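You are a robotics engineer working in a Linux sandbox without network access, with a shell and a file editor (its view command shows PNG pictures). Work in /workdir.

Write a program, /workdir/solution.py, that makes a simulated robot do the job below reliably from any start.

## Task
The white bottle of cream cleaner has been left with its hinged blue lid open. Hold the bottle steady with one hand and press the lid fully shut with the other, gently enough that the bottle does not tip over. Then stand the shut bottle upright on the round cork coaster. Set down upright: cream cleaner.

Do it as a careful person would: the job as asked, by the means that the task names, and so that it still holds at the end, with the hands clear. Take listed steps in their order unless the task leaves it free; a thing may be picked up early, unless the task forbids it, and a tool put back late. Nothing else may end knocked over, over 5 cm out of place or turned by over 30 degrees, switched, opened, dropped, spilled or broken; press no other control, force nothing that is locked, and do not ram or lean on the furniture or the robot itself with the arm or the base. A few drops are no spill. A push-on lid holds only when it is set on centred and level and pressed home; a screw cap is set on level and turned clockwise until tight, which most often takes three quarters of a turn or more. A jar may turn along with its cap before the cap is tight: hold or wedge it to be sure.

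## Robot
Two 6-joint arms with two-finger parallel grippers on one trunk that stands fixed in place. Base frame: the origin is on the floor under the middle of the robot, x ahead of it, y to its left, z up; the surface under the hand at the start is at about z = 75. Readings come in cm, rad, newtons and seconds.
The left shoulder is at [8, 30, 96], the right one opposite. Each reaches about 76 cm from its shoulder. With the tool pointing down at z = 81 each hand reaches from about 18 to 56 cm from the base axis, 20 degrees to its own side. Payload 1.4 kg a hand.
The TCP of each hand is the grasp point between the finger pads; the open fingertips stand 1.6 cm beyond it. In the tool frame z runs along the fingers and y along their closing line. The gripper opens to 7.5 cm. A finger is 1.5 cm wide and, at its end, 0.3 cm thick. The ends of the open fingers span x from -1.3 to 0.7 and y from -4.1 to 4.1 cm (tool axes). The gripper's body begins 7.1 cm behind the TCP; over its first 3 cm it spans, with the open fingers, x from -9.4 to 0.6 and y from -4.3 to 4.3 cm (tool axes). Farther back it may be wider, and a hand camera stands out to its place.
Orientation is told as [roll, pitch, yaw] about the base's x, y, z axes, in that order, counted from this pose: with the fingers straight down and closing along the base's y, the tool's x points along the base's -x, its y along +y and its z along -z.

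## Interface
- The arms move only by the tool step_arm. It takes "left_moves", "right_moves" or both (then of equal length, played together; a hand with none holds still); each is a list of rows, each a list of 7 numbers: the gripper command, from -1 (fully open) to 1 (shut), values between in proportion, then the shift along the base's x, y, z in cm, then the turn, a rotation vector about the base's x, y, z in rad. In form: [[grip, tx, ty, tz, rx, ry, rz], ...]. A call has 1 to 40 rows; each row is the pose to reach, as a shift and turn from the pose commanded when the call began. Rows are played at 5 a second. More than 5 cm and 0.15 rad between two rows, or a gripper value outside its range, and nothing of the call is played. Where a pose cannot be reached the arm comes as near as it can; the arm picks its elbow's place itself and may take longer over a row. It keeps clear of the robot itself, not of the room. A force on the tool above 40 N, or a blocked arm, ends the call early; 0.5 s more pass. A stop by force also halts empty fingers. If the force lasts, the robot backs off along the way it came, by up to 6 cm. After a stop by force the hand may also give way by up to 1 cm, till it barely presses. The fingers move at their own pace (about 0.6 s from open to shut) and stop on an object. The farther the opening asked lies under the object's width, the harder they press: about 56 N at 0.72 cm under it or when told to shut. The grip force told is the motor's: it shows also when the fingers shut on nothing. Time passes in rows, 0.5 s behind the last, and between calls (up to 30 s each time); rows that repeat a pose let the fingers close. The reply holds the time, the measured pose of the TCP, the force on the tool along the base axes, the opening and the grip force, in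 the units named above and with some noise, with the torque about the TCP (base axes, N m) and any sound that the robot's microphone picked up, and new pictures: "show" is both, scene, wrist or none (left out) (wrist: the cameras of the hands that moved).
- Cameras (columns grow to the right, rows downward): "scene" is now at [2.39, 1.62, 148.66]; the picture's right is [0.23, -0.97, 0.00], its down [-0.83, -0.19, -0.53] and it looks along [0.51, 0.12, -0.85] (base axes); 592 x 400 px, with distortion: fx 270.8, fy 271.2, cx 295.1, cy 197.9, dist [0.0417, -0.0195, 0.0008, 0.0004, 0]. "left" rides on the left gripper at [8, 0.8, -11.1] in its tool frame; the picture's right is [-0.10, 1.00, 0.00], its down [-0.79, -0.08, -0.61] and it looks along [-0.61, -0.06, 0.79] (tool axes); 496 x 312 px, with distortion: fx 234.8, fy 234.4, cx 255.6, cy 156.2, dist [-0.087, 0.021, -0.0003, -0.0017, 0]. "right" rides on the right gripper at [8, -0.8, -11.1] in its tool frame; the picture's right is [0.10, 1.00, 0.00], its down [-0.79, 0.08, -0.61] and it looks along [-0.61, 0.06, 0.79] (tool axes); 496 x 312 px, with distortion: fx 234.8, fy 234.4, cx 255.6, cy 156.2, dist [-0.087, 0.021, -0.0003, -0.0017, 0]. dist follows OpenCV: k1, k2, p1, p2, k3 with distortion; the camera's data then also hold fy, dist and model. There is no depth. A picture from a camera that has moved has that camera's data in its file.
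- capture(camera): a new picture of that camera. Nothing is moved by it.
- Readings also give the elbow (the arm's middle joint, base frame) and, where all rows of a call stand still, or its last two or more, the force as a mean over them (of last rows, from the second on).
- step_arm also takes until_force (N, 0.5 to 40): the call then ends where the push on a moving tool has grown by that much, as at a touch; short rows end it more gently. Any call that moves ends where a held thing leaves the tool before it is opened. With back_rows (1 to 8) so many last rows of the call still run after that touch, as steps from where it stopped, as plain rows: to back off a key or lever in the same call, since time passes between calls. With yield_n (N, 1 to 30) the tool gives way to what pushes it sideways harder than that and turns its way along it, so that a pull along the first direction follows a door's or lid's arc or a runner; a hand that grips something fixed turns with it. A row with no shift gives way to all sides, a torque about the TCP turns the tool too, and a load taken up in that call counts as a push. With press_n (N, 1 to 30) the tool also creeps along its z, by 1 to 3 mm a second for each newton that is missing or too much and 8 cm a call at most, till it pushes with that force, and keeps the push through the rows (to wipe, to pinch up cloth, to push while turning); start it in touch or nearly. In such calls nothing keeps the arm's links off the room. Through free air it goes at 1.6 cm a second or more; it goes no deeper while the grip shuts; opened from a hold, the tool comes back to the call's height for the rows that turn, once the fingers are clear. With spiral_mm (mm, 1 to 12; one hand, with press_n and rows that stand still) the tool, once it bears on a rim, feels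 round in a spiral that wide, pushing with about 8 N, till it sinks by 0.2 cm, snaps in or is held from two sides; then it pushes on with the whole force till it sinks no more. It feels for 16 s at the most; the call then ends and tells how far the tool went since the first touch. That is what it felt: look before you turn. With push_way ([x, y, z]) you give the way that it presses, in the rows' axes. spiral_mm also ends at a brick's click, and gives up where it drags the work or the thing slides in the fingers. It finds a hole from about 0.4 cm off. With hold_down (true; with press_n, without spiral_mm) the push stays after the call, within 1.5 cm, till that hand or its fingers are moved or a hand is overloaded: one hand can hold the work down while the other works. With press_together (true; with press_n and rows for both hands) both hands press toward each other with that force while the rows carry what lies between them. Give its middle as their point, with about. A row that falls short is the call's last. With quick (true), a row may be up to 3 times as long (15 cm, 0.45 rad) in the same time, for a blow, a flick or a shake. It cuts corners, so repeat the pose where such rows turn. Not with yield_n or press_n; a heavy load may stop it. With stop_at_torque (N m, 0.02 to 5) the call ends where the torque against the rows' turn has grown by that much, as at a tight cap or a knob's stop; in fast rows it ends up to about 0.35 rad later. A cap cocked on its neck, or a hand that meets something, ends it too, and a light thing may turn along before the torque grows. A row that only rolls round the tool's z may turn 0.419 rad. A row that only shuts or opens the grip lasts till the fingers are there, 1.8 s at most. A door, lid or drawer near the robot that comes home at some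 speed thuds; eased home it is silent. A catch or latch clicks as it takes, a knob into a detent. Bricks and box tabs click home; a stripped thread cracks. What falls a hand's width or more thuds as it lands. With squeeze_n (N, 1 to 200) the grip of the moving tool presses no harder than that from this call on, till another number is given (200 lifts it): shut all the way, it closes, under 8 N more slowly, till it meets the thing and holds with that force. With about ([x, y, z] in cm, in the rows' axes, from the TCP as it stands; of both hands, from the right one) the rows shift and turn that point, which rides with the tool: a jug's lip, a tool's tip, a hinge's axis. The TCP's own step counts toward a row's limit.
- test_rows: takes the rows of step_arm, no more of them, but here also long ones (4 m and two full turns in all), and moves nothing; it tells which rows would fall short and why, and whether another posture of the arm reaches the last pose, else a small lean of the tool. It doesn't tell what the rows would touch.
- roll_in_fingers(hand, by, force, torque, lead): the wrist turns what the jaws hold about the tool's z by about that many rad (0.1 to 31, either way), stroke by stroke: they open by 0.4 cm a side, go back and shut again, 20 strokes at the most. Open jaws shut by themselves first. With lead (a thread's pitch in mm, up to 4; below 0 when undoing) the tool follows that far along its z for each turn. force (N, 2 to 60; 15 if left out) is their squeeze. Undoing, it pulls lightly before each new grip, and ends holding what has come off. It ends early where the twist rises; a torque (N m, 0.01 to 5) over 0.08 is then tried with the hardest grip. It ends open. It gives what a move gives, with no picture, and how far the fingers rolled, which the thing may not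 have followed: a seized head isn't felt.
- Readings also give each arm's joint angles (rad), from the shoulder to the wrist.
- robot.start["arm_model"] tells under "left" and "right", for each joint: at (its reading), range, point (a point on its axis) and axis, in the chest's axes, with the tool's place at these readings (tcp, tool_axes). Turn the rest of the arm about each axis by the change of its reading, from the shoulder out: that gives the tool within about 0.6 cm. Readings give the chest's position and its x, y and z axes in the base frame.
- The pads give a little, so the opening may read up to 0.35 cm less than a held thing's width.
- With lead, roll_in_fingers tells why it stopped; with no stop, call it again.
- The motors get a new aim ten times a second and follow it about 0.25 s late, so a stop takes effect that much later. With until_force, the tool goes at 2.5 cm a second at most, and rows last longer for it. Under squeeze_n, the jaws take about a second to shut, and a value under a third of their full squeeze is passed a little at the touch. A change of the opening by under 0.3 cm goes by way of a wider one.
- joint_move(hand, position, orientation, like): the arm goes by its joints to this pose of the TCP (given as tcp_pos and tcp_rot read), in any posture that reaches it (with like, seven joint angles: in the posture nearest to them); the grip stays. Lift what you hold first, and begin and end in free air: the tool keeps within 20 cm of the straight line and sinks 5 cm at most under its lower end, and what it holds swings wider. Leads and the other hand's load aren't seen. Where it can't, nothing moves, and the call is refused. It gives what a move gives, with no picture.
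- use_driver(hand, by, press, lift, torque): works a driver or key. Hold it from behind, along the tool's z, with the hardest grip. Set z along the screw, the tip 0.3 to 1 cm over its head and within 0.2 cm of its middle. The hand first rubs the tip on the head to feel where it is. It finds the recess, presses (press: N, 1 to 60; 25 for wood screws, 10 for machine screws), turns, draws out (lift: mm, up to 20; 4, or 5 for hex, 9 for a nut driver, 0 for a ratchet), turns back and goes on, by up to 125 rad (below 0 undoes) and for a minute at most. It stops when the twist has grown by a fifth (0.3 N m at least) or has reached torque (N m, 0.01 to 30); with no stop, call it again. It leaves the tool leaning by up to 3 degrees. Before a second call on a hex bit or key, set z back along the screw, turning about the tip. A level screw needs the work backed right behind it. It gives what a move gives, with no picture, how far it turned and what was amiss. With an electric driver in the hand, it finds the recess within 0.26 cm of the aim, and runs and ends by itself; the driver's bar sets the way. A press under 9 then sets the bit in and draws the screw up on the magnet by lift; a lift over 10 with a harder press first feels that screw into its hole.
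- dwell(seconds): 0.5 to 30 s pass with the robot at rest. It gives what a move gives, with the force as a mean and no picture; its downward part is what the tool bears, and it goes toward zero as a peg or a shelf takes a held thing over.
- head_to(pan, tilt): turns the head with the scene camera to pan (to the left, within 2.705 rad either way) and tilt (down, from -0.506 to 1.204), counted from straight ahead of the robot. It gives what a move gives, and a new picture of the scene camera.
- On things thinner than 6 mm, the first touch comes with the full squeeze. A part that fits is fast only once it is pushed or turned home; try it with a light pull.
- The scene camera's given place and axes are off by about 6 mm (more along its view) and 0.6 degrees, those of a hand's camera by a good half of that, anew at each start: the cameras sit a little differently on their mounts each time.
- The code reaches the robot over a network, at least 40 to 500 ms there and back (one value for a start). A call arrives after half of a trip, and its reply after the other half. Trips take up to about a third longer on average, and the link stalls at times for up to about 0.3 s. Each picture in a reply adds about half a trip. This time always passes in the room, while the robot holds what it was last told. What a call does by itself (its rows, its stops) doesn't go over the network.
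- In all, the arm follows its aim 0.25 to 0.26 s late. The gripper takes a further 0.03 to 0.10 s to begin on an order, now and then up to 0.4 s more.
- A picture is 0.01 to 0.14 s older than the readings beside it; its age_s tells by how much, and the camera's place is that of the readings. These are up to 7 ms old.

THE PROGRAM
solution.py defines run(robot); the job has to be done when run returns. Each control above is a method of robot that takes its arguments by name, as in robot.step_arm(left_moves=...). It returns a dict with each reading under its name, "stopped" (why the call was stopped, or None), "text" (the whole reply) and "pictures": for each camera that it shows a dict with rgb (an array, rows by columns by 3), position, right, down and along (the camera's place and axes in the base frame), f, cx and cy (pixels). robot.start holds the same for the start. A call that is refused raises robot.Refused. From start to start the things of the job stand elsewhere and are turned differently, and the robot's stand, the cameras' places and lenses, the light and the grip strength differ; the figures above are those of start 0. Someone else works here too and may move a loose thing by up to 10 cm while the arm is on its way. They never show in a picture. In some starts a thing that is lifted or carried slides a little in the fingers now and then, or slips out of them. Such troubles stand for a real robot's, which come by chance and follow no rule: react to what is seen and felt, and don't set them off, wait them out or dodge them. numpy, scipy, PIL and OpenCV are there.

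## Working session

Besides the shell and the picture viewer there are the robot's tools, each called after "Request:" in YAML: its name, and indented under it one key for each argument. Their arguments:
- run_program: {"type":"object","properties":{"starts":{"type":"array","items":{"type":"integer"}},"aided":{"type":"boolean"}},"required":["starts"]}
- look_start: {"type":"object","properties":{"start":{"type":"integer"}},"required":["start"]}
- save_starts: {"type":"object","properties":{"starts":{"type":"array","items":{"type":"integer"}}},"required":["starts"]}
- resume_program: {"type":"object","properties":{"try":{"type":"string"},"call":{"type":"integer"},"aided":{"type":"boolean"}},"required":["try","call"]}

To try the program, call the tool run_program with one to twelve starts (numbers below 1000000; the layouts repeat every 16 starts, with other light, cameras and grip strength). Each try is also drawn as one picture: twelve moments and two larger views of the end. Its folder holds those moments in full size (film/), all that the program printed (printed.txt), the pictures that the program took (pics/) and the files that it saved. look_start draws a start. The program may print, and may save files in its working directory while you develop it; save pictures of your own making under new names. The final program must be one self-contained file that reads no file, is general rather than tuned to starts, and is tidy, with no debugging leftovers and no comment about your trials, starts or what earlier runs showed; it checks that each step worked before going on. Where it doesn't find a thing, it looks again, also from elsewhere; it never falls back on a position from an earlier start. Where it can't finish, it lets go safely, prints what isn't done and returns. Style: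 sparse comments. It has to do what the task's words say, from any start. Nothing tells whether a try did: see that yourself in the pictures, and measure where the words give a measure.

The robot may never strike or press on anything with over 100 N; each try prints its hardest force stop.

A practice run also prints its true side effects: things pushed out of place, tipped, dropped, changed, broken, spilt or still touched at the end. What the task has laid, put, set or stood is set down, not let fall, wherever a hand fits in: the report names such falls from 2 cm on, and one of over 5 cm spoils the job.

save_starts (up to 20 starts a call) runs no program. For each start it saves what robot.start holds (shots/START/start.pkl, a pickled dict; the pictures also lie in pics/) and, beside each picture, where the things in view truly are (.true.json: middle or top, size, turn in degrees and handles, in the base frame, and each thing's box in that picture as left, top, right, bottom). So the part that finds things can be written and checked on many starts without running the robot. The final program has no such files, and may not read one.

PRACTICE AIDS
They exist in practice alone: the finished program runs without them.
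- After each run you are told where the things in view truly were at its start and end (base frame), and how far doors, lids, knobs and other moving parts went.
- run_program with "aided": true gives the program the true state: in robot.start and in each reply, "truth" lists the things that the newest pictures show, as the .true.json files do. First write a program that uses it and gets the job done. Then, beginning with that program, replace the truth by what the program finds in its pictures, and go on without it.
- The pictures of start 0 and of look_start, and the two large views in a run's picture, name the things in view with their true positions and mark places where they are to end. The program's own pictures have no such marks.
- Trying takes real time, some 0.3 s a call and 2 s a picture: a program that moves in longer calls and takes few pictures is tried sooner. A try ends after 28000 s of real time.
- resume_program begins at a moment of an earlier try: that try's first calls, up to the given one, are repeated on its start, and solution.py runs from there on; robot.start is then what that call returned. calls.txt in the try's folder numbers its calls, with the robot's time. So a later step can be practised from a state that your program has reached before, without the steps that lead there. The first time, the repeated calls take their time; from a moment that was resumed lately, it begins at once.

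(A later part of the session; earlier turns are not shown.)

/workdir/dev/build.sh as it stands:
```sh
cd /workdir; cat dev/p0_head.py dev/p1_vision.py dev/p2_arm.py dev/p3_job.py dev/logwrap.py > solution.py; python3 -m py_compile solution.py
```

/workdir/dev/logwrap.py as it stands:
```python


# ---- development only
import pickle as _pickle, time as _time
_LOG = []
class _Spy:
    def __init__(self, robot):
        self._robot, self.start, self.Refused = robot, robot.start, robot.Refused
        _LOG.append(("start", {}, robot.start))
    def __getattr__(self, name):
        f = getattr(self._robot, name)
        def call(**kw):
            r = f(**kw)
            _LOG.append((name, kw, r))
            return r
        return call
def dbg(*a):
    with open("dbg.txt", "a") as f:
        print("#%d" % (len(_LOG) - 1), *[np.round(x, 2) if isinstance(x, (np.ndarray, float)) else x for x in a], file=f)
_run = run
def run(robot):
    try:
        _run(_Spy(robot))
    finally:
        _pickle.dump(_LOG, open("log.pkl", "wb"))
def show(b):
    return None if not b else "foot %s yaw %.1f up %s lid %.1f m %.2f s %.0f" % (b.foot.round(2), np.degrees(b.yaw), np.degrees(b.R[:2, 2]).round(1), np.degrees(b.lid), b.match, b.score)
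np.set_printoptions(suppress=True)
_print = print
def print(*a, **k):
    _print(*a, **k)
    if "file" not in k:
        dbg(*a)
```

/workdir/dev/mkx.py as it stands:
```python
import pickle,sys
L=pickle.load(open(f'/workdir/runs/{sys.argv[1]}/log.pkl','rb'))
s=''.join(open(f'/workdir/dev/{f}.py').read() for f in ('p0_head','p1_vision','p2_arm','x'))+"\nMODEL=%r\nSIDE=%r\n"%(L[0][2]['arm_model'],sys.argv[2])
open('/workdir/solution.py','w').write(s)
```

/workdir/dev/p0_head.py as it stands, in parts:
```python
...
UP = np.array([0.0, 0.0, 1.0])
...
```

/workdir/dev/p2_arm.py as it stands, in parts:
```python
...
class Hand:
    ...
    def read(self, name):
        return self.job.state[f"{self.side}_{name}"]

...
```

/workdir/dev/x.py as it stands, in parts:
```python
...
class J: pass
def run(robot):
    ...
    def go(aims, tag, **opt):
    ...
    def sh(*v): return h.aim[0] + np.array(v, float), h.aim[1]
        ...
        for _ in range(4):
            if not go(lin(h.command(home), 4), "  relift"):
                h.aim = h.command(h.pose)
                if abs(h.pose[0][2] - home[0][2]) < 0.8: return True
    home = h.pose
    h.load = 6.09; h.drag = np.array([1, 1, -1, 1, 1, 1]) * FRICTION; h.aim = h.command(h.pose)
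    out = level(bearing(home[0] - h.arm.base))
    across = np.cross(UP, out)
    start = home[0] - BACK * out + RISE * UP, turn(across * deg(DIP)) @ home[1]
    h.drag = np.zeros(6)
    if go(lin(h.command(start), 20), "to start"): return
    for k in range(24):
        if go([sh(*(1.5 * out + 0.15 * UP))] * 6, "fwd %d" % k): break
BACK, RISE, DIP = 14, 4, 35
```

Request:
resume_program:
  try: "007_start6"
  call: 34

```text
start 6: the program ran to its end; ended at 85 s after 14 calls; force stops 1, the hardest at 40 N; side effects: cream cleaner tipped; cream cleaner is still touched; picture: runs/014_start6/film.png
truly, at the start (base frame, cm): cream cleaner middle [46.6, -1.5, 85.3], turned 72.0 degrees; cream cleaner flip lid middle [44.7, -0.9, 97.7], turned to 80.0 degrees (shut 0.0, open 150.0); coaster top [51.4, 12.5, 75.6], turned -98.0 degrees; mug middle [61.5, -30.0, 79.7], turned -125.0 degrees; coaster middle [51.4, 12.5, 75.3], turned -98.0 degrees; sundries drawer middle [49.7, -35.2, 63.8], slid to 0.0 (shut 0.0, open 31.0); cutlery drawer middle [49.7, 23.5, 63.8], slid to 0.0 (shut 0.0, open 31.0); tea bag middle [62.5, -46.5, 76.1]; saucer middle [62.5, -46.5, 76.0], turned -90.0 degrees; sugar bowl lid middle [62.0, -63.5, 82.6], turned -90.0 degrees; sugar bowl middle [62.0, -63.5, 78.2], turned -90.0 degrees; white tray middle [77.6, 47.9, 75.8], turned -87.0 degrees; face cloth middle [77.4, 49.3, 76.4], its own corners [[63.9, 44.6, 77.3], [64.1, 53.7, 77.3], [90.3, 53.6, 77.0], [90.0, 44.4, 76.7]], 36% lying open
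truly, at the end (base frame, cm): cream cleaner middle [47.7, 5.3, 84.3], turned 81.0 degrees; cream cleaner flip lid middle [53.3, 11.0, 91.4], turned to -0.0 degrees (shut 0.0, open 150.0); coaster top [51.4, 12.5, 75.6], turned -98.0 degrees; coaster middle [51.4, 12.5, 75.3], turned -98.0 degrees; cutlery drawer middle [49.7, 23.5, 63.8], slid to 0.0 (shut 0.0, open 31.0); water bottle middle [82.4, -8.9, 85.4], turned 162.0 degrees; mug middle [61.5, -30.0, 79.7], turned -125.0 degrees; bottle cap middle [82.4, -8.9, 95.5], turned 162.0 degrees; kettle lid middle [84.1, 19.7, 92.5], turned -13.0 degrees; kettle base middle [83.9, 19.8, 76.1], turned -13.0 degrees; steel kettle middle [86.6, 19.2, 85.2], turned -13.0 degrees
truly, parts that move: cream cleaner flip lid turns from 0 (shut) to 150 (open) degrees: 80 at the start, -0 to 80 on the way, -0 at the end; sundries drawer slides from 0 (shut) to 310 (open) mm: 0 at the start, 0 to 0 on the way, 0 at the end; cutlery drawer slides from 0 (shut) to 310 (open) mm: 0 at the start, 0 to 0 on the way, 0 at the end; kettle switch turns from 0 (shut) to 14 (open) degrees: 0 at the start, 0 to 0 on the way, 0 at the end
to start dt 0.6 [-10.1  -9.2   3.3] lead 3.93 0.119 [-0.049 -0.031 -0.033  0.04 ] Fz -9.6  
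fwd 0 dt 0.6 [-8.8 -8.2  4.9] lead 2.55 0.084 [-0.016 -0.025 -0.038  0.036] Fz -7.0  
fwd 1 dt 0.6 [-7.5 -7.4  4.6] lead 3.06 0.094 [-0.028 -0.024 -0.039  0.037] Fz -8.1  
fwd 2 dt 0.6 [-6.4 -6.3  4.6] lead 3.12 0.092 [-0.029 -0.026 -0.034  0.036] Fz -7.2  
fwd 3 dt 0.7 [-5.3 -5.2  4.7] lead 3.15 0.089 [-0.027 -0.03  -0.03   0.034] Fz -8.3  
fwd 4 dt 0.6 [-4.3 -4.2  4.6] lead 3.36 0.094 [-0.025 -0.037 -0.027  0.039] Fz -8.8  
fwd 5 dt 0.6 [-3.1 -3.2  4.8] lead 3.38 0.092 [-0.024 -0.04  -0.024  0.039] Fz -8.9  
fwd 6 dt 0.6 [-1.8 -2.2  4.8] lead 3.44 0.094 [-0.032 -0.028 -0.03   0.037] Fz -8.6  
fwd 7 dt 0.6 [-0.6 -1.1  4.8] lead 3.59 0.097 [-0.039 -0.019 -0.037  0.035] Fz -8.4  
fwd 8 dt 0.7 [ 0.5 -0.2  4.9] lead 3.64 0.096 [-0.035 -0.027 -0.031  0.036] Fz -9.1  
fwd 9 dt 0.5 [1.5 0.8 4.8] lead 3.86 0.102 [-0.033 -0.033 -0.034  0.035] Fz -10.2  
fwd 10 dt 0.7 [2.8 2.  5.4] lead 3.45 0.091 [-0.027 -0.034 -0.026  0.035] Fz -10.1  
fwd 11 dt -0.4 [2.9 2.  4. ] lead 5.35 0.123 [ 0.057 -0.236  0.056  0.035] Fz -16.5  
fwd 12 dt -0.3 [ 2.3  1.  -0.7] lead 10.80 0.229 [ 0.018 -0.284  0.034  0.061] Fz -6.0 STOP
```

```bash
cd /workdir; python3 - <<'E'
s=open('dev/x.py').read()
a=s.index("    start = home[0] - BACK")
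s=s[:a]+'''    def seq(*steps):
        return [sh(*(a * out + b * UP + c * across)) for a, b, c in steps]
    for k in range(4):
        if go(seq((0.7, 0, 0), (1.5, -0.5, 0), (1.5, -0.5, 0), (1.5, 0, 0), (1.5, 1.0, 0)), "rising end %d" % k): return
    for s in (1, -1):
        if go(seq((0, 0, s), (0, 0, 2 * s), (0, 0, 3 * s)), "sideways end"): return
    if go(seq((0, 0.5, 0), (0, 1, 0), (0, 1.5, 0), (0, 2, 0)), "slow rise"): return
    if go(seq((-1, 0, 0), (-2, 0, 0)), "back"): return
    if go(seq((1, 0, 0), (2, 0, 0)), "forward"): return
    for s in (1, -1):
        if go(seq((0, 0, 0.5 * s), (0, 0, 1 * s), (0, 0, 1.5 * s)), "slow sideways end"): return
    if go(seq((0, 1, 0), (0, 2, 0), (0, 2, 0), (0, 1, 0), (0, 0, 0)), "falling end"): return
    if go(seq((0, 0, 0), (0, 0, 0), (0, 0, 0)), "hold"): return
    if go(seq((0, 0, 1), (0, 0, 0), (0, 0, 0), (0, 0, 0), (0, 0, 0)), "out and back, hold"): return
    if go(seq(*[(0, 0, 1)] * 5), "sideways, hold"): return
'''
open('dev/x.py','w').write(s)
E
python3 dev/mkx.py 007_start6 right
```

```text
(no output)
```

Request:
resume_program:
  try: "007_start6"
  call: 34

```text
start 6: the program ran to its end; ended at 61 s after 1 calls; force stops 0; side effects: cream cleaner is still touched; picture: runs/015_start6/film.png
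truly, at the start (base frame, cm): cream cleaner middle [46.6, -1.5, 85.3], turned 72.0 degrees; cream cleaner flip lid middle [44.7, -0.9, 97.7], turned to 80.0 degrees (shut 0.0, open 150.0); coaster top [51.4, 12.5, 75.6], turned -98.0 degrees; mug middle [61.5, -30.0, 79.7], turned -125.0 degrees; coaster middle [51.4, 12.5, 75.3], turned -98.0 degrees; sundries drawer middle [49.7, -35.2, 63.8], slid to 0.0 (shut 0.0, open 31.0); cutlery drawer middle [49.7, 23.5, 63.8], slid to 0.0 (shut 0.0, open 31.0); tea bag middle [62.5, -46.5, 76.1]; saucer middle [62.5, -46.5, 76.0], turned -90.0 degrees; sugar bowl lid middle [62.0, -63.5, 82.6], turned -90.0 degrees; sugar bowl middle [62.0, -63.5, 78.2], turned -90.0 degrees; white tray middle [77.6, 47.9, 75.8], turned -87.0 degrees; face cloth middle [77.4, 49.3, 76.4], its own corners [[63.9, 44.6, 77.3], [64.1, 53.7, 77.3], [90.3, 53.6, 77.0], [90.0, 44.4, 76.7]], 36% lying open
truly, at the end (base frame, cm): cream cleaner middle [50.4, 8.2, 86.0], turned 70.0 degrees; cream cleaner flip lid middle [50.7, 8.8, 96.7], turned to -0.0 degrees (shut 0.0, open 150.0); coaster top [51.4, 12.5, 75.6], turned -98.0 degrees; coaster middle [51.4, 12.5, 75.3], turned -98.0 degrees; cutlery drawer middle [49.7, 23.5, 63.8], slid to 0.0 (shut 0.0, open 31.0); kettle lid middle [84.1, 19.7, 92.5], turned -13.0 degrees; water bottle middle [82.4, -8.9, 85.4], turned 162.0 degrees; bottle cap middle [82.4, -8.9, 95.5], turned 162.0 degrees; kettle base middle [83.9, 19.8, 76.1], turned -13.0 degrees; steel kettle middle [86.6, 19.2, 85.2], turned -13.0 degrees; mug middle [61.5, -30.0, 79.7], turned -125.0 degrees; kettle switch middle [93.0, 17.7, 94.3], turned to 0.0 degrees (shut 0.0, open 14.0)
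truly, parts that move: cream cleaner flip lid turns from 0 (shut) to 150 (open) degrees: 80 at the start, -0 to 80 on the way, -0 at the end; sundries drawer slides from 0 (shut) to 310 (open) mm: 0 at the start, 0 to 0 on the way, 0 at the end; cutlery drawer slides from 0 (shut) to 310 (open) mm: 0 at the start, 0 to 0 on the way, 0 at the end; kettle switch turns from 0 (shut) to 14 (open) degrees: 0 at the start, 0 to 0 on the way, 0 at the end
rising end 0 dt 1.1 [ 1.1  1.  -0.9] lead 7.70 0.213 [-0.067 -0.035 -0.112  0.021] Fz -0.9 STOP
```

```bash
cd /workdir && sh dev/build.sh && wc -l dev/*.py solution.py && cat dev/p0_head.py dev/p2_arm.py
```

```text
    15 dev/colors.py
    90 dev/exp2.py
    48 dev/explore1.py
    75 dev/kin.py
    23 dev/lib.py
    33 dev/logwrap.py
     4 dev/mkx.py
    73 dev/p0_head.py
   312 dev/p1_vision.py
   172 dev/p2_arm.py
   407 dev/p3_job.py
    15 dev/reach.py
   103 dev/shapefit.py
    24 dev/shapefit2.py
    13 dev/sheet.py
    13 dev/t1.py
    21 dev/t2.py
    15 dev/t_blk.py
    24 dev/t_coast.py
    13 dev/t_fr2.py
    14 dev/t_fric.py
    27 dev/t_plan.py
    14 dev/t_scene.py
     9 dev/tr.py
    13 dev/unwrap.py
    48 dev/x.py
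   997 solution.py
  2615 total
"""Hold the cream cleaner, press its lid shut, and stand it on the cork coaster.

Lengths are in cm, angles in rad. A hand's true pose differs from its readings, so
each hand is steered by what its own camera sees, in the frame of its own readings.
"""
import itertools
from collections import namedtuple
from dataclasses import dataclass, replace

import cv2
import numpy as np
from scipy.spatial.transform import Rotation as Rot

deg = np.radians
UP = np.array([0.0, 0.0, 1.0])
DOWN_POSE = np.diag([-1.0, 1.0, -1.0])
TABLE = 75.0
COASTER_RADIUS, COASTER_HEIGHT = 5.0, 0.6

# The bottle's frame: origin under its middle, x along its width, y toward the hinge.
# Body sections: height, half width, half thickness, squareness.
BODY = np.array([[0.0, 3.7, 2.0, 2.75], [0.6, 4.0, 2.3, 2.75], [14.2, 4.0, 2.3, 2.75],
                 [15.5, 3.73, 2.16, 2.5], [17.0, 2.79, 1.92, 2.25], [18.5, 1.82, 1.82, 2.0]])
CAP_RADIUS = 2.0
COLLAR, LID = (19.1, 20.5), (20.6, 21.5)
HINGE = np.array([0.0, 2.0, 20.7])
# Label patches: face (+1 is the hinge's side), half width, bottom, top, blue inside (+1) or outside.
LABELS = [(-1, 3.75, 2.0, 7.35, 1), (-1, 3.75, 10.55, 13.37, 1),
          (1, 3.49, 2.45, 11.71, 1), (1, 3.2, 2.7, 10.75, -1)]
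ON_BODY, ON_LABEL, ON_COLLAR, ON_LID = range(4)


class Failed(Exception):
    """A step of the job could not be done."""


# ---------------------------------------------------------------- geometry

def norm(v):
    return float(np.linalg.norm(v))


def unit(v):
    return v / (np.linalg.norm(v, axis=-1, keepdims=True) + 1e-12)


def turn(vector):
    return Rot.from_rotvec(vector).as_matrix()


def rotvec(R):
    return Rot.from_matrix(R).as_rotvec()


def level(angle):
    return np.stack([np.cos(angle), np.sin(angle), 0 * angle], -1)


def bearing(v):
    return float(np.arctan2(v[1], v[0]))


def wrap(angle):
    return (angle + np.pi) % (2 * np.pi) - np.pi


def tool_axes(heading, dip):
    """Fingers toward `heading` and `dip` under the level, their closing line level."""
    z = np.cos(dip) * level(heading) - np.sin(dip) * UP
    y = level(heading + np.pi / 2)
    return np.column_stack([np.cross(y, z), y, z])


# ---------------------------------------------------------------- arms

# Balls (x, y, z, radius) in the tool's frame that cover the gripper and its camera.
HAND_BALLS = np.array([[-0.3, 0, 0, 1.6], [-2, 0, -3.5, 3.2], [-6.9, 2, -8.2, 3.2], [-6.9, -2, -8.2, 3.2],
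                       [-1.9, 2, -8.2, 3.2], [-1.9, -2, -8.2, 3.2], [-4.4, 0, -13, 3.8], [8, 0, -11.1, 2.3]])
FINGERTIP = np.array([0.2, 0.0, 1.6])
CHEST_PLATE = np.array([[-8.0, -46, 79], [15, 46, 87]])
STIFFNESS = np.array([80, 80, 80, 10, 10, 10]) * 100.0  # of the joints, N cm/rad
FRICTION = np.array([0.004, 0.009, 0.009, 0.005, 0.006, 0.004])  # how far each joint trails its command
Posture = namedtuple("Posture", "angles axes points balls slack")


def between(a, b, share):
    return a[0] + (b[0] - a[0]) * share, turn(rotvec(b[1] @ a[1].T) * share) @ a[1]


def travel(a, b):
    """Length of a move, with turns counted by what they move the wrist."""
    return max(norm(b[0] - a[0]), 25 * norm(rotvec(b[1] @ a[1].T)))


def spaced(poses, gap):
    """Poses about `gap` apart along the way through `poses`, without the first."""
    return [between(a, b, share) for a, b in zip(poses, poses[1:])
            for share in np.linspace(0, 1, 2 + int(travel(a, b) / gap))[1:]]


def gap_between(balls, others):
    apart = np.linalg.norm(balls[:, None, :3] - others[:, :3], axis=2)
    return float((apart - balls[:, 3:] - others[:, 3]).min())


def bottle_balls(bottle):
    heights, radii = [3, 7, 11, 14, 18, 21, 23], [4.4, 4.4, 4.4, 4.2, 3, 3, 3]
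    return np.c_[bottle.point(np.outer(heights, UP)), radii]


class Arm:
    """Closed-form kinematics of one arm, sized from the robot's arm model."""

    def __init__(self, start, side):
        model = start["arm_model"][side]
        joints = [i for i, axis in enumerate(model["axis"]) if any(axis)]
        chest, origin = np.array(start["chest axes"]), np.array(start["chest position"])
        point, axis = np.array(model["point"])[joints] @ chest + origin, np.array(model["axis"])[joints] @ chest
        tcp, R = np.array(model["tcp"]) @ chest + origin, (np.array(model["tool_axes"]) @ chest).T
        wrist = point[5] + axis[5] * ((point[4] - point[5]) @ axis[5])
        self.wrist = R.T @ (wrist - tcp)
        self.base, self.lead = np.r_[point[0, :2], point[1, 2]], norm((point[1] - point[0])[:2])
        self.upper, self.fore, self.link = (norm(b - a) for a, b in zip(point[1:4], (point[2], point[3], wrist)))
        angles, axes, *_ = self.fold(tcp, R)
        self.sense = np.sign((axes * axis).sum(1))
        self.rest, self.at, self.limits = angles, np.array(model["at"])[joints], np.array(model["range"])[joints]

    def fold(self, pos, R):
        wrist, z = pos + R @ self.wrist, R[:, 2]
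        azimuth = bearing(wrist - self.base)
        ahead, across = level(azimuth), level(azimuth + np.pi / 2)
        link = unit(z - (z @ across) * across)
        shoulder, knuckle = self.base + self.lead * ahead, wrist - self.link * link

        def pitch(v):
            return np.arctan2(-v[2], v @ ahead)

        span = norm(knuckle - shoulder)
        rise = np.arccos(np.clip((self.upper ** 2 + span ** 2 - self.fore ** 2) / (2 * self.upper * span), -1, 1))
        upper = pitch(knuckle - shoulder) - rise
        elbow = shoulder + self.upper * (np.cos(upper) * ahead - np.sin(upper) * UP)
        fore, normal = pitch(knuckle - elbow), np.cross(link, across)
        side = np.cross(normal, z)
        angles = np.array([azimuth, upper, fore - upper, pitch(link) - fore, np.arcsin(np.clip(z @ across, -1, 1)),
                           np.arctan2(np.cross(side, R[:, 1]) @ z, side @ R[:, 1])])
        centres = np.r_[np.linspace(shoulder, elbow, 5)[1:], np.linspace(elbow, knuckle, 5)[1:], [wrist, wrist + 5 * normal]]
        balls = np.r_[np.c_[centres, np.full(len(centres), 4.4)], np.c_[pos + HAND_BALLS[:, :3] @ R.T, HAND_BALLS[:, 3]]]
        return Posture(angles, np.array([UP, across, across, across, normal, z]),
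                       np.array([self.base, shoulder, elbow, knuckle, wrist, wrist]), balls, self.upper + self.fore - span)

    def balls(self, pose):
        return self.fold(*pose).balls

    def turns(self, a, b):
        return wrap(self.fold(*b).angles - self.fold(*a).angles)

    def sag(self, pose):
        """How far each joint must lead to bear one newton at the TCP."""
        posture = self.fold(*pose)
        return np.cross(posture.axes, pose[0] - posture.points)[:, 2] / STIFFNESS

    def bent(self, pose, turns):
        posture, (pos, R) = self.fold(*pose), pose
        for point, axis, angle in zip(posture.points[::-1], posture.axes[::-1], turns[::-1]):
            S = turn(axis * angle)
            pos, R = point + S @ (pos - point), S @ R
        return pos, R

    def room(self, poses, obstacles=None):
        """The least room to spare at these poses; 3 degrees to a joint's limit count as 1 cm."""
        least = np.inf
        for pose in poses:
            angles, _, _, balls, slack = self.fold(*pose)
            q = self.at + self.sense * wrap(angles - self.rest)
            joints = np.minimum(q - self.limits[:, 0], self.limits[:, 1] - q).min() / deg(3)
            plate = np.linalg.norm(balls[:, :3] - np.clip(balls[:, :3], *CHEST_PLATE), axis=1) - balls[:, 3]
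            least = min(least, joints, 1.5 * slack, plate[3:].min(), (balls[:, 2] - balls[:, 3]).min() - TABLE,
                        np.inf if obstacles is None else gap_between(balls, obstacles))
        return least


class Hand:
    """One gripper: its readings, its camera and its moves."""

    def __init__(self, job, side):
        self.job, self.side, self.grip = job, side, -1.0
        self.outward = 1 if side == "left" else -1
        self.arm = Arm(job.robot.start, side)
        self.home = np.array([36.0, 33 * self.outward, TABLE + 25]), tool_axes(0.0, deg(45))
        self.load, self.drag = 0.0, np.zeros(6)
        self.aim = self.pose

    def read(self, name):
        return self.job.state[f"{self.side}_{name}"]

    @property
    def pose(self):
        return np.array(self.read("tcp_pos")), Rot.from_euler("xyz", self.read("tcp_rot")).as_matrix() @ DOWN_POSE

    @property
    def balls(self):
        return self.arm.balls(self.pose)

    def look(self):
        return View(self.job.robot.capture(camera=self.side)["pictures"][self.side], on_hand=True)

    def command(self, pose):
        """What to command so that the soft joints come to rest at `pose`."""
        return self.arm.bent(pose, self.drag + self.load * self.arm.sag(pose))

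    def strain(self):
        """The upward force that the hand exerts, from how far its joints trail."""
        sag = self.arm.sag(self.pose)
        return float((self.arm.turns(self.pose, self.aim) - self.drag) @ sag / (sag @ sag))

    def play(self, aims):
        rows = [[self.grip, *map(float, np.r_[pos - self.aim[0], rotvec(R @ self.aim[1].T)])] for pos, R in aims]
        self.job.state = self.job.robot.step_arm(**{f"{self.side}_moves": rows})
        self.aim = aims[-1]
        if self.job.state["stopped"]:
            self.aim = self.command(self.pose)
            raise Failed(f"the {self.side} arm was stopped: {self.job.state['stopped']}")

    def move(self, poses, speed, load=None, touching=False):
        """Go through `poses` at about `speed` cm/s, while the weight borne changes to `load`."""
        poses, loads = [self.pose, *poses], (self.load, self.load if load is None else load)
        marks = np.cumsum([0] + [travel(a, b) + 1e-6 for a, b in zip(poses, poses[1:])])
        rows = 5 * marks[-1] / speed + abs(loads[1] - loads[0]) + 2
        t = np.linspace(0, 1, 1 + int(min(rows, 40)))[1:]
        aims, last = [], poses[0]
        for share in 0.4 * t + 0.6 * t * t * (3 - 2 * t):
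            k = min(np.searchsorted(marks, share * marks[-1]), len(marks) - 1)
            pose = between(poses[k - 1], poses[k], (share * marks[-1] - marks[k - 1]) / (marks[k] - marks[k - 1]))
            self.drag = np.clip(self.drag + 2 * self.arm.turns(last, pose), -FRICTION, FRICTION)
            self.load, last = np.interp(share, (0, 1), loads), pose
            aims.append(self.command(pose))
        self.play(aims)
        dbg(self.side, "move err", self.pose[0] - poses[-1][0], np.degrees(rotvec(self.pose[1] @ poses[-1][1].T)), "load", float(self.load), self.strain(), self.job.state.get("heard"))
        if not touching:
            self.aim = self.command(self.pose)

    def set_grip(self, grip, rows=4, **options):
        values, self.grip = np.linspace(self.grip, grip, rows + 1)[1:], grip
        self.job.state = self.job.robot.step_arm(**{f"{self.side}_moves": [[float(v)] + [0.0] * 6 for v in values]}, **options)
```

```bash
cd /workdir && cat dev/p3_job.py dev/logwrap.py
```

```text
# ---------------------------------------------------------------- the job

OPEN, SHUT = -1.0, 1.0
FAST, SLOW = 13.0, 5.5
LID_SHUT = deg(5)
CARRY_HEIGHT = 2.0
WEIGHT = 6.0  # of a full bottle; it is weighed once it is lifted
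PRESS_AT = -0.7  # the bottle's y at which the lid is pressed
# Ways to the bottle's narrow side, as stations of: distance before its axis, height, dip of the fingers.
HOLD = (0.0, 12.0, deg(15))
APPROACHES = [[(15, 19, deg(28)), (8, 15.5, deg(20)), HOLD],
              [(11, 21, deg(33)), (7, 17, deg(24)), HOLD],
              [(8, 24, deg(40)), (6, 19.5, deg(28)), HOLD]]


def station(bottle, end, back, height, dip):
    """A hand's pose before one narrow side of the bottle; `end` is +1 for fingers along its x."""
    return bottle.point([-end * back, 0, height]), bottle.R @ tool_axes(0.0 if end > 0 else np.pi, dip)


def upright(foot, yaw, lid=0.0):
    return Bottle(np.array(foot, float), turn(yaw * UP), lid)


def lid_sweep(lid):
    """The fingertip's way in the bottle's frame: from behind the open lid over to its top."""
    def about_hinge(angle, radius):
        return HINGE + radius * np.array([0, -np.cos(angle), np.sin(angle)])
    arc = [about_hinge(angle, 2.9) for angle in np.arange(lid + deg(25), deg(55), -deg(15))]
    return [about_hinge(min(lid + deg(55), deg(175)), 4.2), *arc, np.array([0, PRESS_AT, LID[1] + 1.3])]


class Job:
    def __init__(self, robot):
        self.robot, self.state = robot, robot.start
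        self.hands = [Hand(self, "left"), Hand(self, "right")]
        self.coaster = None
        self.lid_done = False
        self.holder = None  # the hand at the bottle, with the end it came from and its way out
        self.end, self.way = 1, APPROACHES[0]
        self.seen = None  # the bottle in the frame of the holder's readings
        self.in_hand = None  # the bottle in the holder's tool frame, while it is gripped
        self.scene_shift = np.zeros(3)  # from the scene camera's frame to the holder's
        self.presser_way = []

    def other(self, hand):
        return self.hands[hand is self.hands[0]]

    # ---- looking

    def scene(self, at=None):
        """A picture of the scene camera, which first turns to `at` if that is given."""
        if at is None:
            return View(self.robot.capture(camera="scene")["pictures"]["scene"], on_hand=False)
        sight = at - np.array(self.robot.start["pictures"]["scene"]["position"])
        tilt = min(np.arctan2(-sight[2], norm(sight[:2])), 1.2)
        self.state = self.robot.head_to(pan=bearing(at), tilt=float(tilt))
        return View(self.state["pictures"]["scene"], on_hand=False)

    def survey(self):
        """Find bottle and coaster in one picture, from other angles and with the arms aside if need be."""
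        for aside in (0, 10):
            if aside:
                for hand in self.hands:
                    hand.move([(hand.home[0] + aside * np.array([-0.6, hand.outward, 0.5]), hand.home[1])], FAST)
            for x, y in ((48, 4), (60, 25), (60, -25)):
                view = self.scene(np.array([x, y, TABLE + 5]))
                bottle, coaster = find_bottle(view), find_coaster(view)
                if bottle and coaster is None:
                    coaster = find_coaster(view, bottle.foot, 10)
                dbg("survey", show(bottle), coaster)
                if bottle and coaster is not None:
                    self.coaster = coaster
                    return bottle
        raise Failed("the coaster isn't to be seen" if bottle else "no standing bottle is to be seen")

    # ---- taking hold

    def plan_hold(self, bottle):
        """The hand, the bottle's end and the way there that leave the most room."""
        plans = []
        for hand, end, way in itertools.product(self.hands, (1, -1), APPROACHES):
            poses = [station(bottle, end, *s) for s in way]
            other = self.other(hand).balls
            room = min(hand.arm.room(spaced([hand.pose, poses[0]], 6), np.r_[other, bottle_balls(bottle)]) + 1,
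                       hand.arm.room(spaced(poses, 5), other))
            if room < 0.5:
                continue
            if not self.lid_done:
                room = min(room, self.plan_press(self.other(hand), bottle, hand.arm.balls(poses[-1]))[0])
            delivers = self.plan_carry(hand, poses[-1], bottle, end, self.coaster)[0] > 0.5
            inward = -hand.outward * poses[-1][1][1, 2]
            merit = min(room, 4) + 2 * delivers + 0.5 * inward - 0.7 * APPROACHES.index(way)
            plans.append((merit if room > 0.5 else -np.inf, hand, end, way))
        merit, *plan = max(plans, key=lambda p: p[0], default=(-np.inf,))
        if merit == -np.inf:
            raise Failed("no hand can get at the bottle")
        dbg("plan", plan[0].side, plan[1], APPROACHES.index(plan[2]), merit)
        return plan

    def first_sight(self, view, bottle):
        """The bottle in a hand's picture; from its narrow side, the hinge's side and the lid's angle show best."""
        fits = []
        for flip, lid in itertools.product((0, np.pi), [0.0] if self.lid_done else deg([0, 40, 80, 120])):
            fits.append(track_bottle(view, upright(bottle.foot + 0.5 * UP, bottle.yaw + flip, lid), 40, Doubt()))
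        fits = best_of([b for b in fits if b], 1)
        return fits[0] if fits else None

    def take_hold(self, bottle):
        hand, end, self.way = self.plan_hold(bottle)
        hand.move([station(bottle, end, *self.way[0])], FAST)
        seen = self.first_sight(hand.look(), bottle)
        dbg("first", show(seen))
        if seen is None:
            raise Failed("the bottle isn't where it was")
        self.holder, self.seen = hand, seen
        self.end = end if seen.R[:, 0] @ bottle.R[:, 0] > 0 else -end
        for stop in self.way[1:]:
            for _ in range(3):
                hand.move([station(self.seen, self.end, *stop)], SLOW)
                seen = track_bottle(hand.look(), self.seen, 14, Doubt(deg(1.5), deg(2), 0.4, deg(5)))
                if seen is None:
                    raise Failed("the bottle isn't where it was")
                self.seen = seen
                (pos, R), (aim, aim_R) = hand.pose, station(seen, self.end, *stop)
                miss, skew = seen.R.T @ (pos - aim), norm(rotvec(R @ aim_R.T))
                dbg("at", stop[0], show(seen), "miss", miss, np.degrees(skew))
                slack = 1 if stop is HOLD else 2.5
                if (np.abs(miss) < slack * np.array([0.6, 0.25, 0.9])).all() and skew < slack * deg(1.8):
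                    break
        if abs(miss[1]) > 0.7 or norm(miss) > 1.5:
            raise Failed("the hand can't be centred on the bottle")
        hand.grip = SHUT
        hand.set_grip(SHUT, rows=7, squeeze_n=20)
        self.note_grip(self.seen)
        self.check_grip()
        self.scene_shift = self.seen.point(HOLD[1] * UP) - bottle.point(HOLD[1] * UP)

    def note_grip(self, seen):
        pos, R = self.holder.pose
        self.seen, self.in_hand = seen, replace(seen, foot=R.T @ (seen.foot - pos), R=R.T @ seen.R)

    def held(self):
        """Where the holder's readings put the gripped bottle."""
        pos, R = self.holder.pose
        return replace(self.in_hand, foot=pos + R @ self.in_hand.foot, R=R @ self.in_hand.R)

    def check_grip(self):
        """Make sure that the bottle is in the fingers, and see how it sits there."""
        width = self.holder.read("gripper_width")
        seen = track_bottle(self.holder.look(), self.held(), 12, Doubt(deg(2), deg(2), 0.5, deg(1)))
        dbg("grip", width, self.holder.read("finger_force"), show(seen), seen and seen.R.T @ (self.holder.pose[0] - seen.foot))
        if seen is None or not 3.9 < width < 5.1:
            raise Failed("the bottle isn't properly in the fingers")
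        self.note_grip(seen)

    # ---- shutting the lid

    @staticmethod
    def fingertip_at(point, R):
        return point - R @ FINGERTIP, R

    def press_stations(self, bottle, R):
        """Where the pressing hand looks at the lid from, and its way from there to behind the lid."""
        start = lid_sweep(bottle.lid)[0]
        before = -7 * level(bearing(R[:, 2]))
        return [self.fingertip_at(point, R) for point in (
            bottle.point(25 * UP) + before, bottle.point(28 * UP) + 0.6 * before, bottle.point([0, start[1], 28]), bottle.point(start))]

    def plan_press(self, hand, bottle, holder_balls):
        """The pressing hand's orientation that keeps it best clear of the holder, and the room it has."""
        plans = []
        for heading, dip in itertools.product(deg(np.arange(-10, 121, 10)) * -hand.outward, deg([48, 38, 28])):
            R = tool_axes(heading, dip)
            poses = self.press_stations(bottle, R) + [self.fingertip_at(bottle.point([0, PRESS_AT, LID[1]]), R)]
            # The holder's first balls past the wrist are its fingers, which lie under the lid anyway.
            room = hand.arm.room(poses, holder_balls) + 1
            if room > 0:
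                room = min(room, hand.arm.room(spaced([hand.pose, poses[0]], 8), np.r_[holder_balls, bottle_balls(bottle)]) + 1)
            hinge_ahead = bottle.R[:, 1] @ level(heading)
            plans.append((min(room, 3.5) + 1.5 * dip - 0.6 * abs(hinge_ahead) - 0.5 * max(hinge_ahead, 0), room, R))
        return max(plans, key=lambda p: p[0])[1:]

    def shut_lid(self, bottle):
        hand = self.other(self.holder)
        # The holder saw the lid edge-on, and the bottle's turn is best known from its readings.
        lid = upright(bottle.foot + 0.5 * UP, self.seen.yaw, self.seen.lid)
        room, R = self.plan_press(hand, lid, self.holder.balls)
        dbg("press plan", room, np.degrees(bearing(R[:, 2])), np.degrees(np.arcsin(-R[2, 2])))

        def see(expected, reach, doubt):
            seen = track_bottle(hand.look(), expected, reach, doubt)
            dbg("lid", show(seen), seen and seen.R.T @ (hand.pose[0] + hand.pose[1] @ FINGERTIP - seen.foot))
            return seen

        self.presser_way = [hand.pose]
        hand.move(self.press_stations(lid, R)[:1], FAST)
        self.presser_way.append(hand.pose)
        lid = see(lid, 40, Doubt(lid=deg(4)))
        if lid is None:
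            raise Failed("the lid isn't to be seen from the pressing hand")
        hand.grip = SHUT
        near = Doubt(deg(1.5), deg(1.5), 0.4, deg(4))
        for _ in range(3):
            self.check_grip()
            stations = self.press_stations(lid, R)
            self.presser_way[2:] = stations[1:2]
            hand.move(stations[1:], SLOW)
            lid = see(lid, 14, near) or lid
            sweep = [self.fingertip_at(lid.point(point), R) for point in lid_sweep(lid.lid)]
            hand.move(sweep, 3.0)
            lid = see(replace(lid, lid=min(lid.lid, deg(25))), 10, replace(near, lid=deg(15))) or lid
            clicked = self.press(hand, lid, R)
            hand.move([self.fingertip_at(lid.point([0, PRESS_AT, 24]), R), stations[0]], SLOW)
            view = hand.look()
            fits = [track_bottle(view, replace(lid, lid=angle), 14, replace(near, lid=deg(15))) for angle in deg([0, 20, 50, 80])]
            fits = best_of([b for b in fits if b], 1)
            dbg("after", clicked, fits and show(fits[0]))
            lid = fits[0] if fits else lid
            self.lid_done = lid.lid < (2.5 if clicked else 1) * LID_SHUT if fits else clicked
            if self.lid_done:
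                break
        self.presser_way[1:] = []
        self.clear_presser()
        if not self.lid_done:
            raise Failed("the lid doesn't stay shut")
        self.in_hand.lid = 0.0

    def press(self, hand, lid, R):
        """Press straight down in short steps till the catch has clicked and the lid bears the finger."""
        hand.move([self.fingertip_at(lid.point([0, PRESS_AT, LID[1] + 0.9]), R)], 2.0, touching=True)
        clicked, trailing = False, hand.pose[0][2] - hand.aim[0][2]
        for _ in range(12):
            clicked |= "click" in str(self.state.get("heard"))
            lag = hand.pose[0][2] - hand.aim[0][2] - trailing
            dbg("press", lid.R.T @ (hand.pose[0] + hand.pose[1] @ FINGERTIP - lid.foot), lag, hand.read("ft_force"), self.state.get("heard"))
            if lag > (0.6 if clicked else 2.0):
                break
            hand.play([(hand.aim[0] - depth * UP, hand.aim[1]) for depth in (0.2, 0.4)])
        return clicked

    def clear_presser(self):
        if self.presser_way:
            way, self.presser_way = self.presser_way[::-1], []
            self.other(self.holder).grip = OPEN
            self.other(self.holder).move(way, FAST)

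    # ---- carrying

    @staticmethod
    def carrying(pose, bottle, foot, swing):
        """The holder's pose that puts the bottle's foot at `foot`, turned by `swing` about the vertical."""
        S = turn(swing * UP)
        return foot + S @ (pose[0] - bottle.foot), S @ pose[1]

    def plan_carry(self, hand, pose, bottle, end, goal):
        """Room and turn of the best carry to `goal`: within reach, and not hiding the coaster."""
        eye = np.array(self.robot.start["pictures"]["scene"]["position"])
        other, plans = self.other(hand).balls, []
        foot = np.r_[goal[:2], bottle.foot[2] + COASTER_HEIGHT]
        sight = np.c_[np.linspace(foot - 3 * level(bearing(foot)), eye, 25), np.full(25, 2.0)]
        for swing in deg(np.arange(-100, 101, 10)):
            last = self.carrying(pose, bottle, foot, swing)
            out = station(upright(foot, bottle.yaw + swing), end, *APPROACHES[0][1])
            room = hand.arm.room([last, out], other)
            if room > 0:
                room = min(room, hand.arm.room(spaced([pose, last], 8), other) + 1)
            clear = gap_between(hand.arm.balls(last), sight)
            plans.append((2 * min(room, 3) + 0.6 * min(clear, 2) - abs(swing), room, swing))
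        return max(plans)[1:]

    def righted(self, foot, swing=0.0):
        """The holder's pose that has the bottle upright with its foot at `foot`."""
        held, (pos, R) = self.held(), self.holder.pose
        S = turn(swing * UP) @ turn(np.cross(held.R[:, 2], self.plumb))
        return foot + S @ (pos - held.foot), S @ R

    def clearance(self):
        """Height of the held bottle's lowest edge over the table."""
        held = self.held()
        return held.foot[2] - self.floor - BODY[0, 1] * norm(held.R[:, 2] - self.plumb)

    def lift(self):
        """Take up the bottle's weight and raise it till it is clear of table and coaster."""
        hand = self.holder
        foot = np.r_[self.held().foot[:2], self.floor + CARRY_HEIGHT]
        if not hand.load:
            hand.move([hand.pose], SLOW, load=0.8 * WEIGHT, touching=True)
        for _ in range(4):
            hand.move([self.righted(foot)], 2.5, load=max(hand.load, WEIGHT), touching=True)
            hand.load = hand.strain()
            hand.aim = hand.command(hand.pose)
            self.check_grip()
            dbg("lift", self.clearance(), hand.load)
            if abs(self.clearance() - CARRY_HEIGHT) < 0.65:
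                return
        raise Failed("the bottle doesn't come off the table")

    def carry_to(self, foot, swing=0.0):
        """Carry the bottle in short legs, checking the grip and the height after each."""
        start, yaw = self.held().foot, self.held().yaw
        legs = int(max(norm(foot - start) / 7, abs(swing) / deg(30))) + 1
        for k in range(1, legs + 1):
            if self.clearance() < COASTER_HEIGHT + 0.6:
                self.lift()
            stop = np.r_[(start + (foot - start) * k / legs)[:2], self.floor + CARRY_HEIGHT]
            self.holder.move([self.righted(stop, wrap(yaw + swing * k / legs - self.held().yaw))], SLOW)
            self.check_grip()

    def sight_over_coaster(self):
        """The held bottle and the coaster as the scene camera sees them."""
        held = self.held()
        expected = upright(np.r_[(held.foot - self.scene_shift)[:2], TABLE + self.clearance() - 0.2], held.yaw)
        view = self.scene(expected.foot + 8 * UP)
        bottle = track_bottle(view, expected, 10, Doubt(deg(2.5), deg(4), 1.5, deg(1))) or expected
        bottle.foot = view.at_height(view.project(bottle.foot), expected.foot[2])
        coaster = find_coaster(view, expected.foot)
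        if coaster is None:
            coaster = find_coaster(view)
        dbg("over", show(bottle), coaster, "expected", expected.foot)
        return bottle, coaster

    def deliver(self):
        hand = self.holder
        self.check_grip()
        start = self.held()
        self.floor, self.plumb = start.foot[2], start.R[:, 2]
        self.origin = start.foot
        hand.set_grip(SHUT, rows=3, squeeze_n=35)
        self.lift()
        goal = self.coaster + self.scene_shift
        for _ in range(6):
            held = self.held()
            far = norm((goal - held.foot)[:2]) > 3
            room, swing = self.plan_carry(hand, hand.pose, held, self.end, goal) if far else (1, 0.0)
            dbg("carry plan", room, np.degrees(swing))
            if room < 0.3:
                raise Failed("the coaster is out of this hand's reach")
            self.carry_to(goal, swing)
            bottle, coaster = self.sight_over_coaster()
            if coaster is None:
                raise Failed("the coaster isn't where it was")
            self.coaster, self.scene_shift = coaster, self.held().foot - bottle.foot
            goal = coaster + self.scene_shift
            if norm((coaster - bottle.foot)[:2]) < 0.4:
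                break
        self.set_down(np.r_[goal[:2], self.floor + COASTER_HEIGHT])

    def set_down(self, foot):
        """Lower the bottle to `foot` and hand its weight over to what it stands on."""
        hand = self.holder
        hand.move([self.righted(foot + 0.5 * UP)], 2.0)
        for _ in range(3):
            pose = self.righted(foot)
            hand.move([pose], 1.5, load=0.0, touching=True)
            foot = np.r_[foot[:2], self.held().foot[2]]
            dbg("down", show(self.held()), self.floor, hand.strain())
            if hand.strain() < 1.0:
                break

    def let_go(self):
        """Open the holder, back it out and take both hands home."""
        hand = self.holder
        if hand:
            if self.in_hand:
                self.seen = self.held()
                hand.grip = 0.0
                hand.set_grip(OPEN, rows=6)
                self.in_hand = None
                self.seen = track_bottle(hand.look(), self.seen, 14, Doubt(deg(2), deg(3), 0.5, deg(1))) or self.seen
                dbg("released", show(self.seen))
            back = self.end * (self.seen.R[:, 0] @ (self.seen.foot - hand.pose[0]))
            self.holder = None
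            way = [station(self.seen, self.end, *stop) for stop in self.way[::-1] if stop[0] > back + 2]
            if way:
                hand.move(way, SLOW)
        for hand in self.hands:
            if travel(hand.pose, hand.home) > 3:
                hand.move([(np.r_[hand.pose[0][:2], max(hand.pose[0][2], hand.home[0][2] - 3)], hand.pose[1]), hand.home], FAST)

    def attempt(self):
        """One round of the job; True when there was nothing left to do."""
        bottle = self.survey()
        if self.lid_done and norm((bottle.foot - self.coaster)[:2]) < 1.2:
            return True
        self.take_hold(bottle)
        if not self.lid_done:
            self.shut_lid(bottle)
        self.deliver()
        return False


def run(robot):
    job = Job(robot)
    job.let_go()
    for _ in range(4):
        try:
            if job.attempt():
                print("Done: the lid is shut and the bottle stands on the coaster.")
                return
        except Failed as trouble:
            print("Trouble:", trouble)
            if job.holder:
                job.clear_presser()
            if job.in_hand and hasattr(job, "floor"):
                job.set_down(np.r_[job.held().foot[:2], job.floor])
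        job.let_go()


# ---- development only
import pickle as _pickle, time as _time
_LOG = []
class _Spy:
    def __init__(self, robot):
        self._robot, self.start, self.Refused = robot, robot.start, robot.Refused
        _LOG.append(("start", {}, robot.start))
    def __getattr__(self, name):
        f = getattr(self._robot, name)
        def call(**kw):
            r = f(**kw)
            _LOG.append((name, kw, r))
            return r
        return call
def dbg(*a):
    with open("dbg.txt", "a") as f:
        print("#%d" % (len(_LOG) - 1), *[np.round(x, 2) if isinstance(x, (np.ndarray, float)) else x for x in a], file=f)
_run = run
def run(robot):
    try:
        _run(_Spy(robot))
    finally:
        _pickle.dump(_LOG, open("log.pkl", "wb"))
def show(b):
    return None if not b else "foot %s yaw %.1f up %s lid %.1f m %.2f s %.0f" % (b.foot.round(2), np.degrees(b.yaw), np.degrees(b.R[:2, 2]).round(1), np.degrees(b.lid), b.match, b.score)
np.set_printoptions(suppress=True)
_print = print
def print(*a, **k):
    _print(*a, **k)
    if "file" not in k:
        dbg(*a)
```

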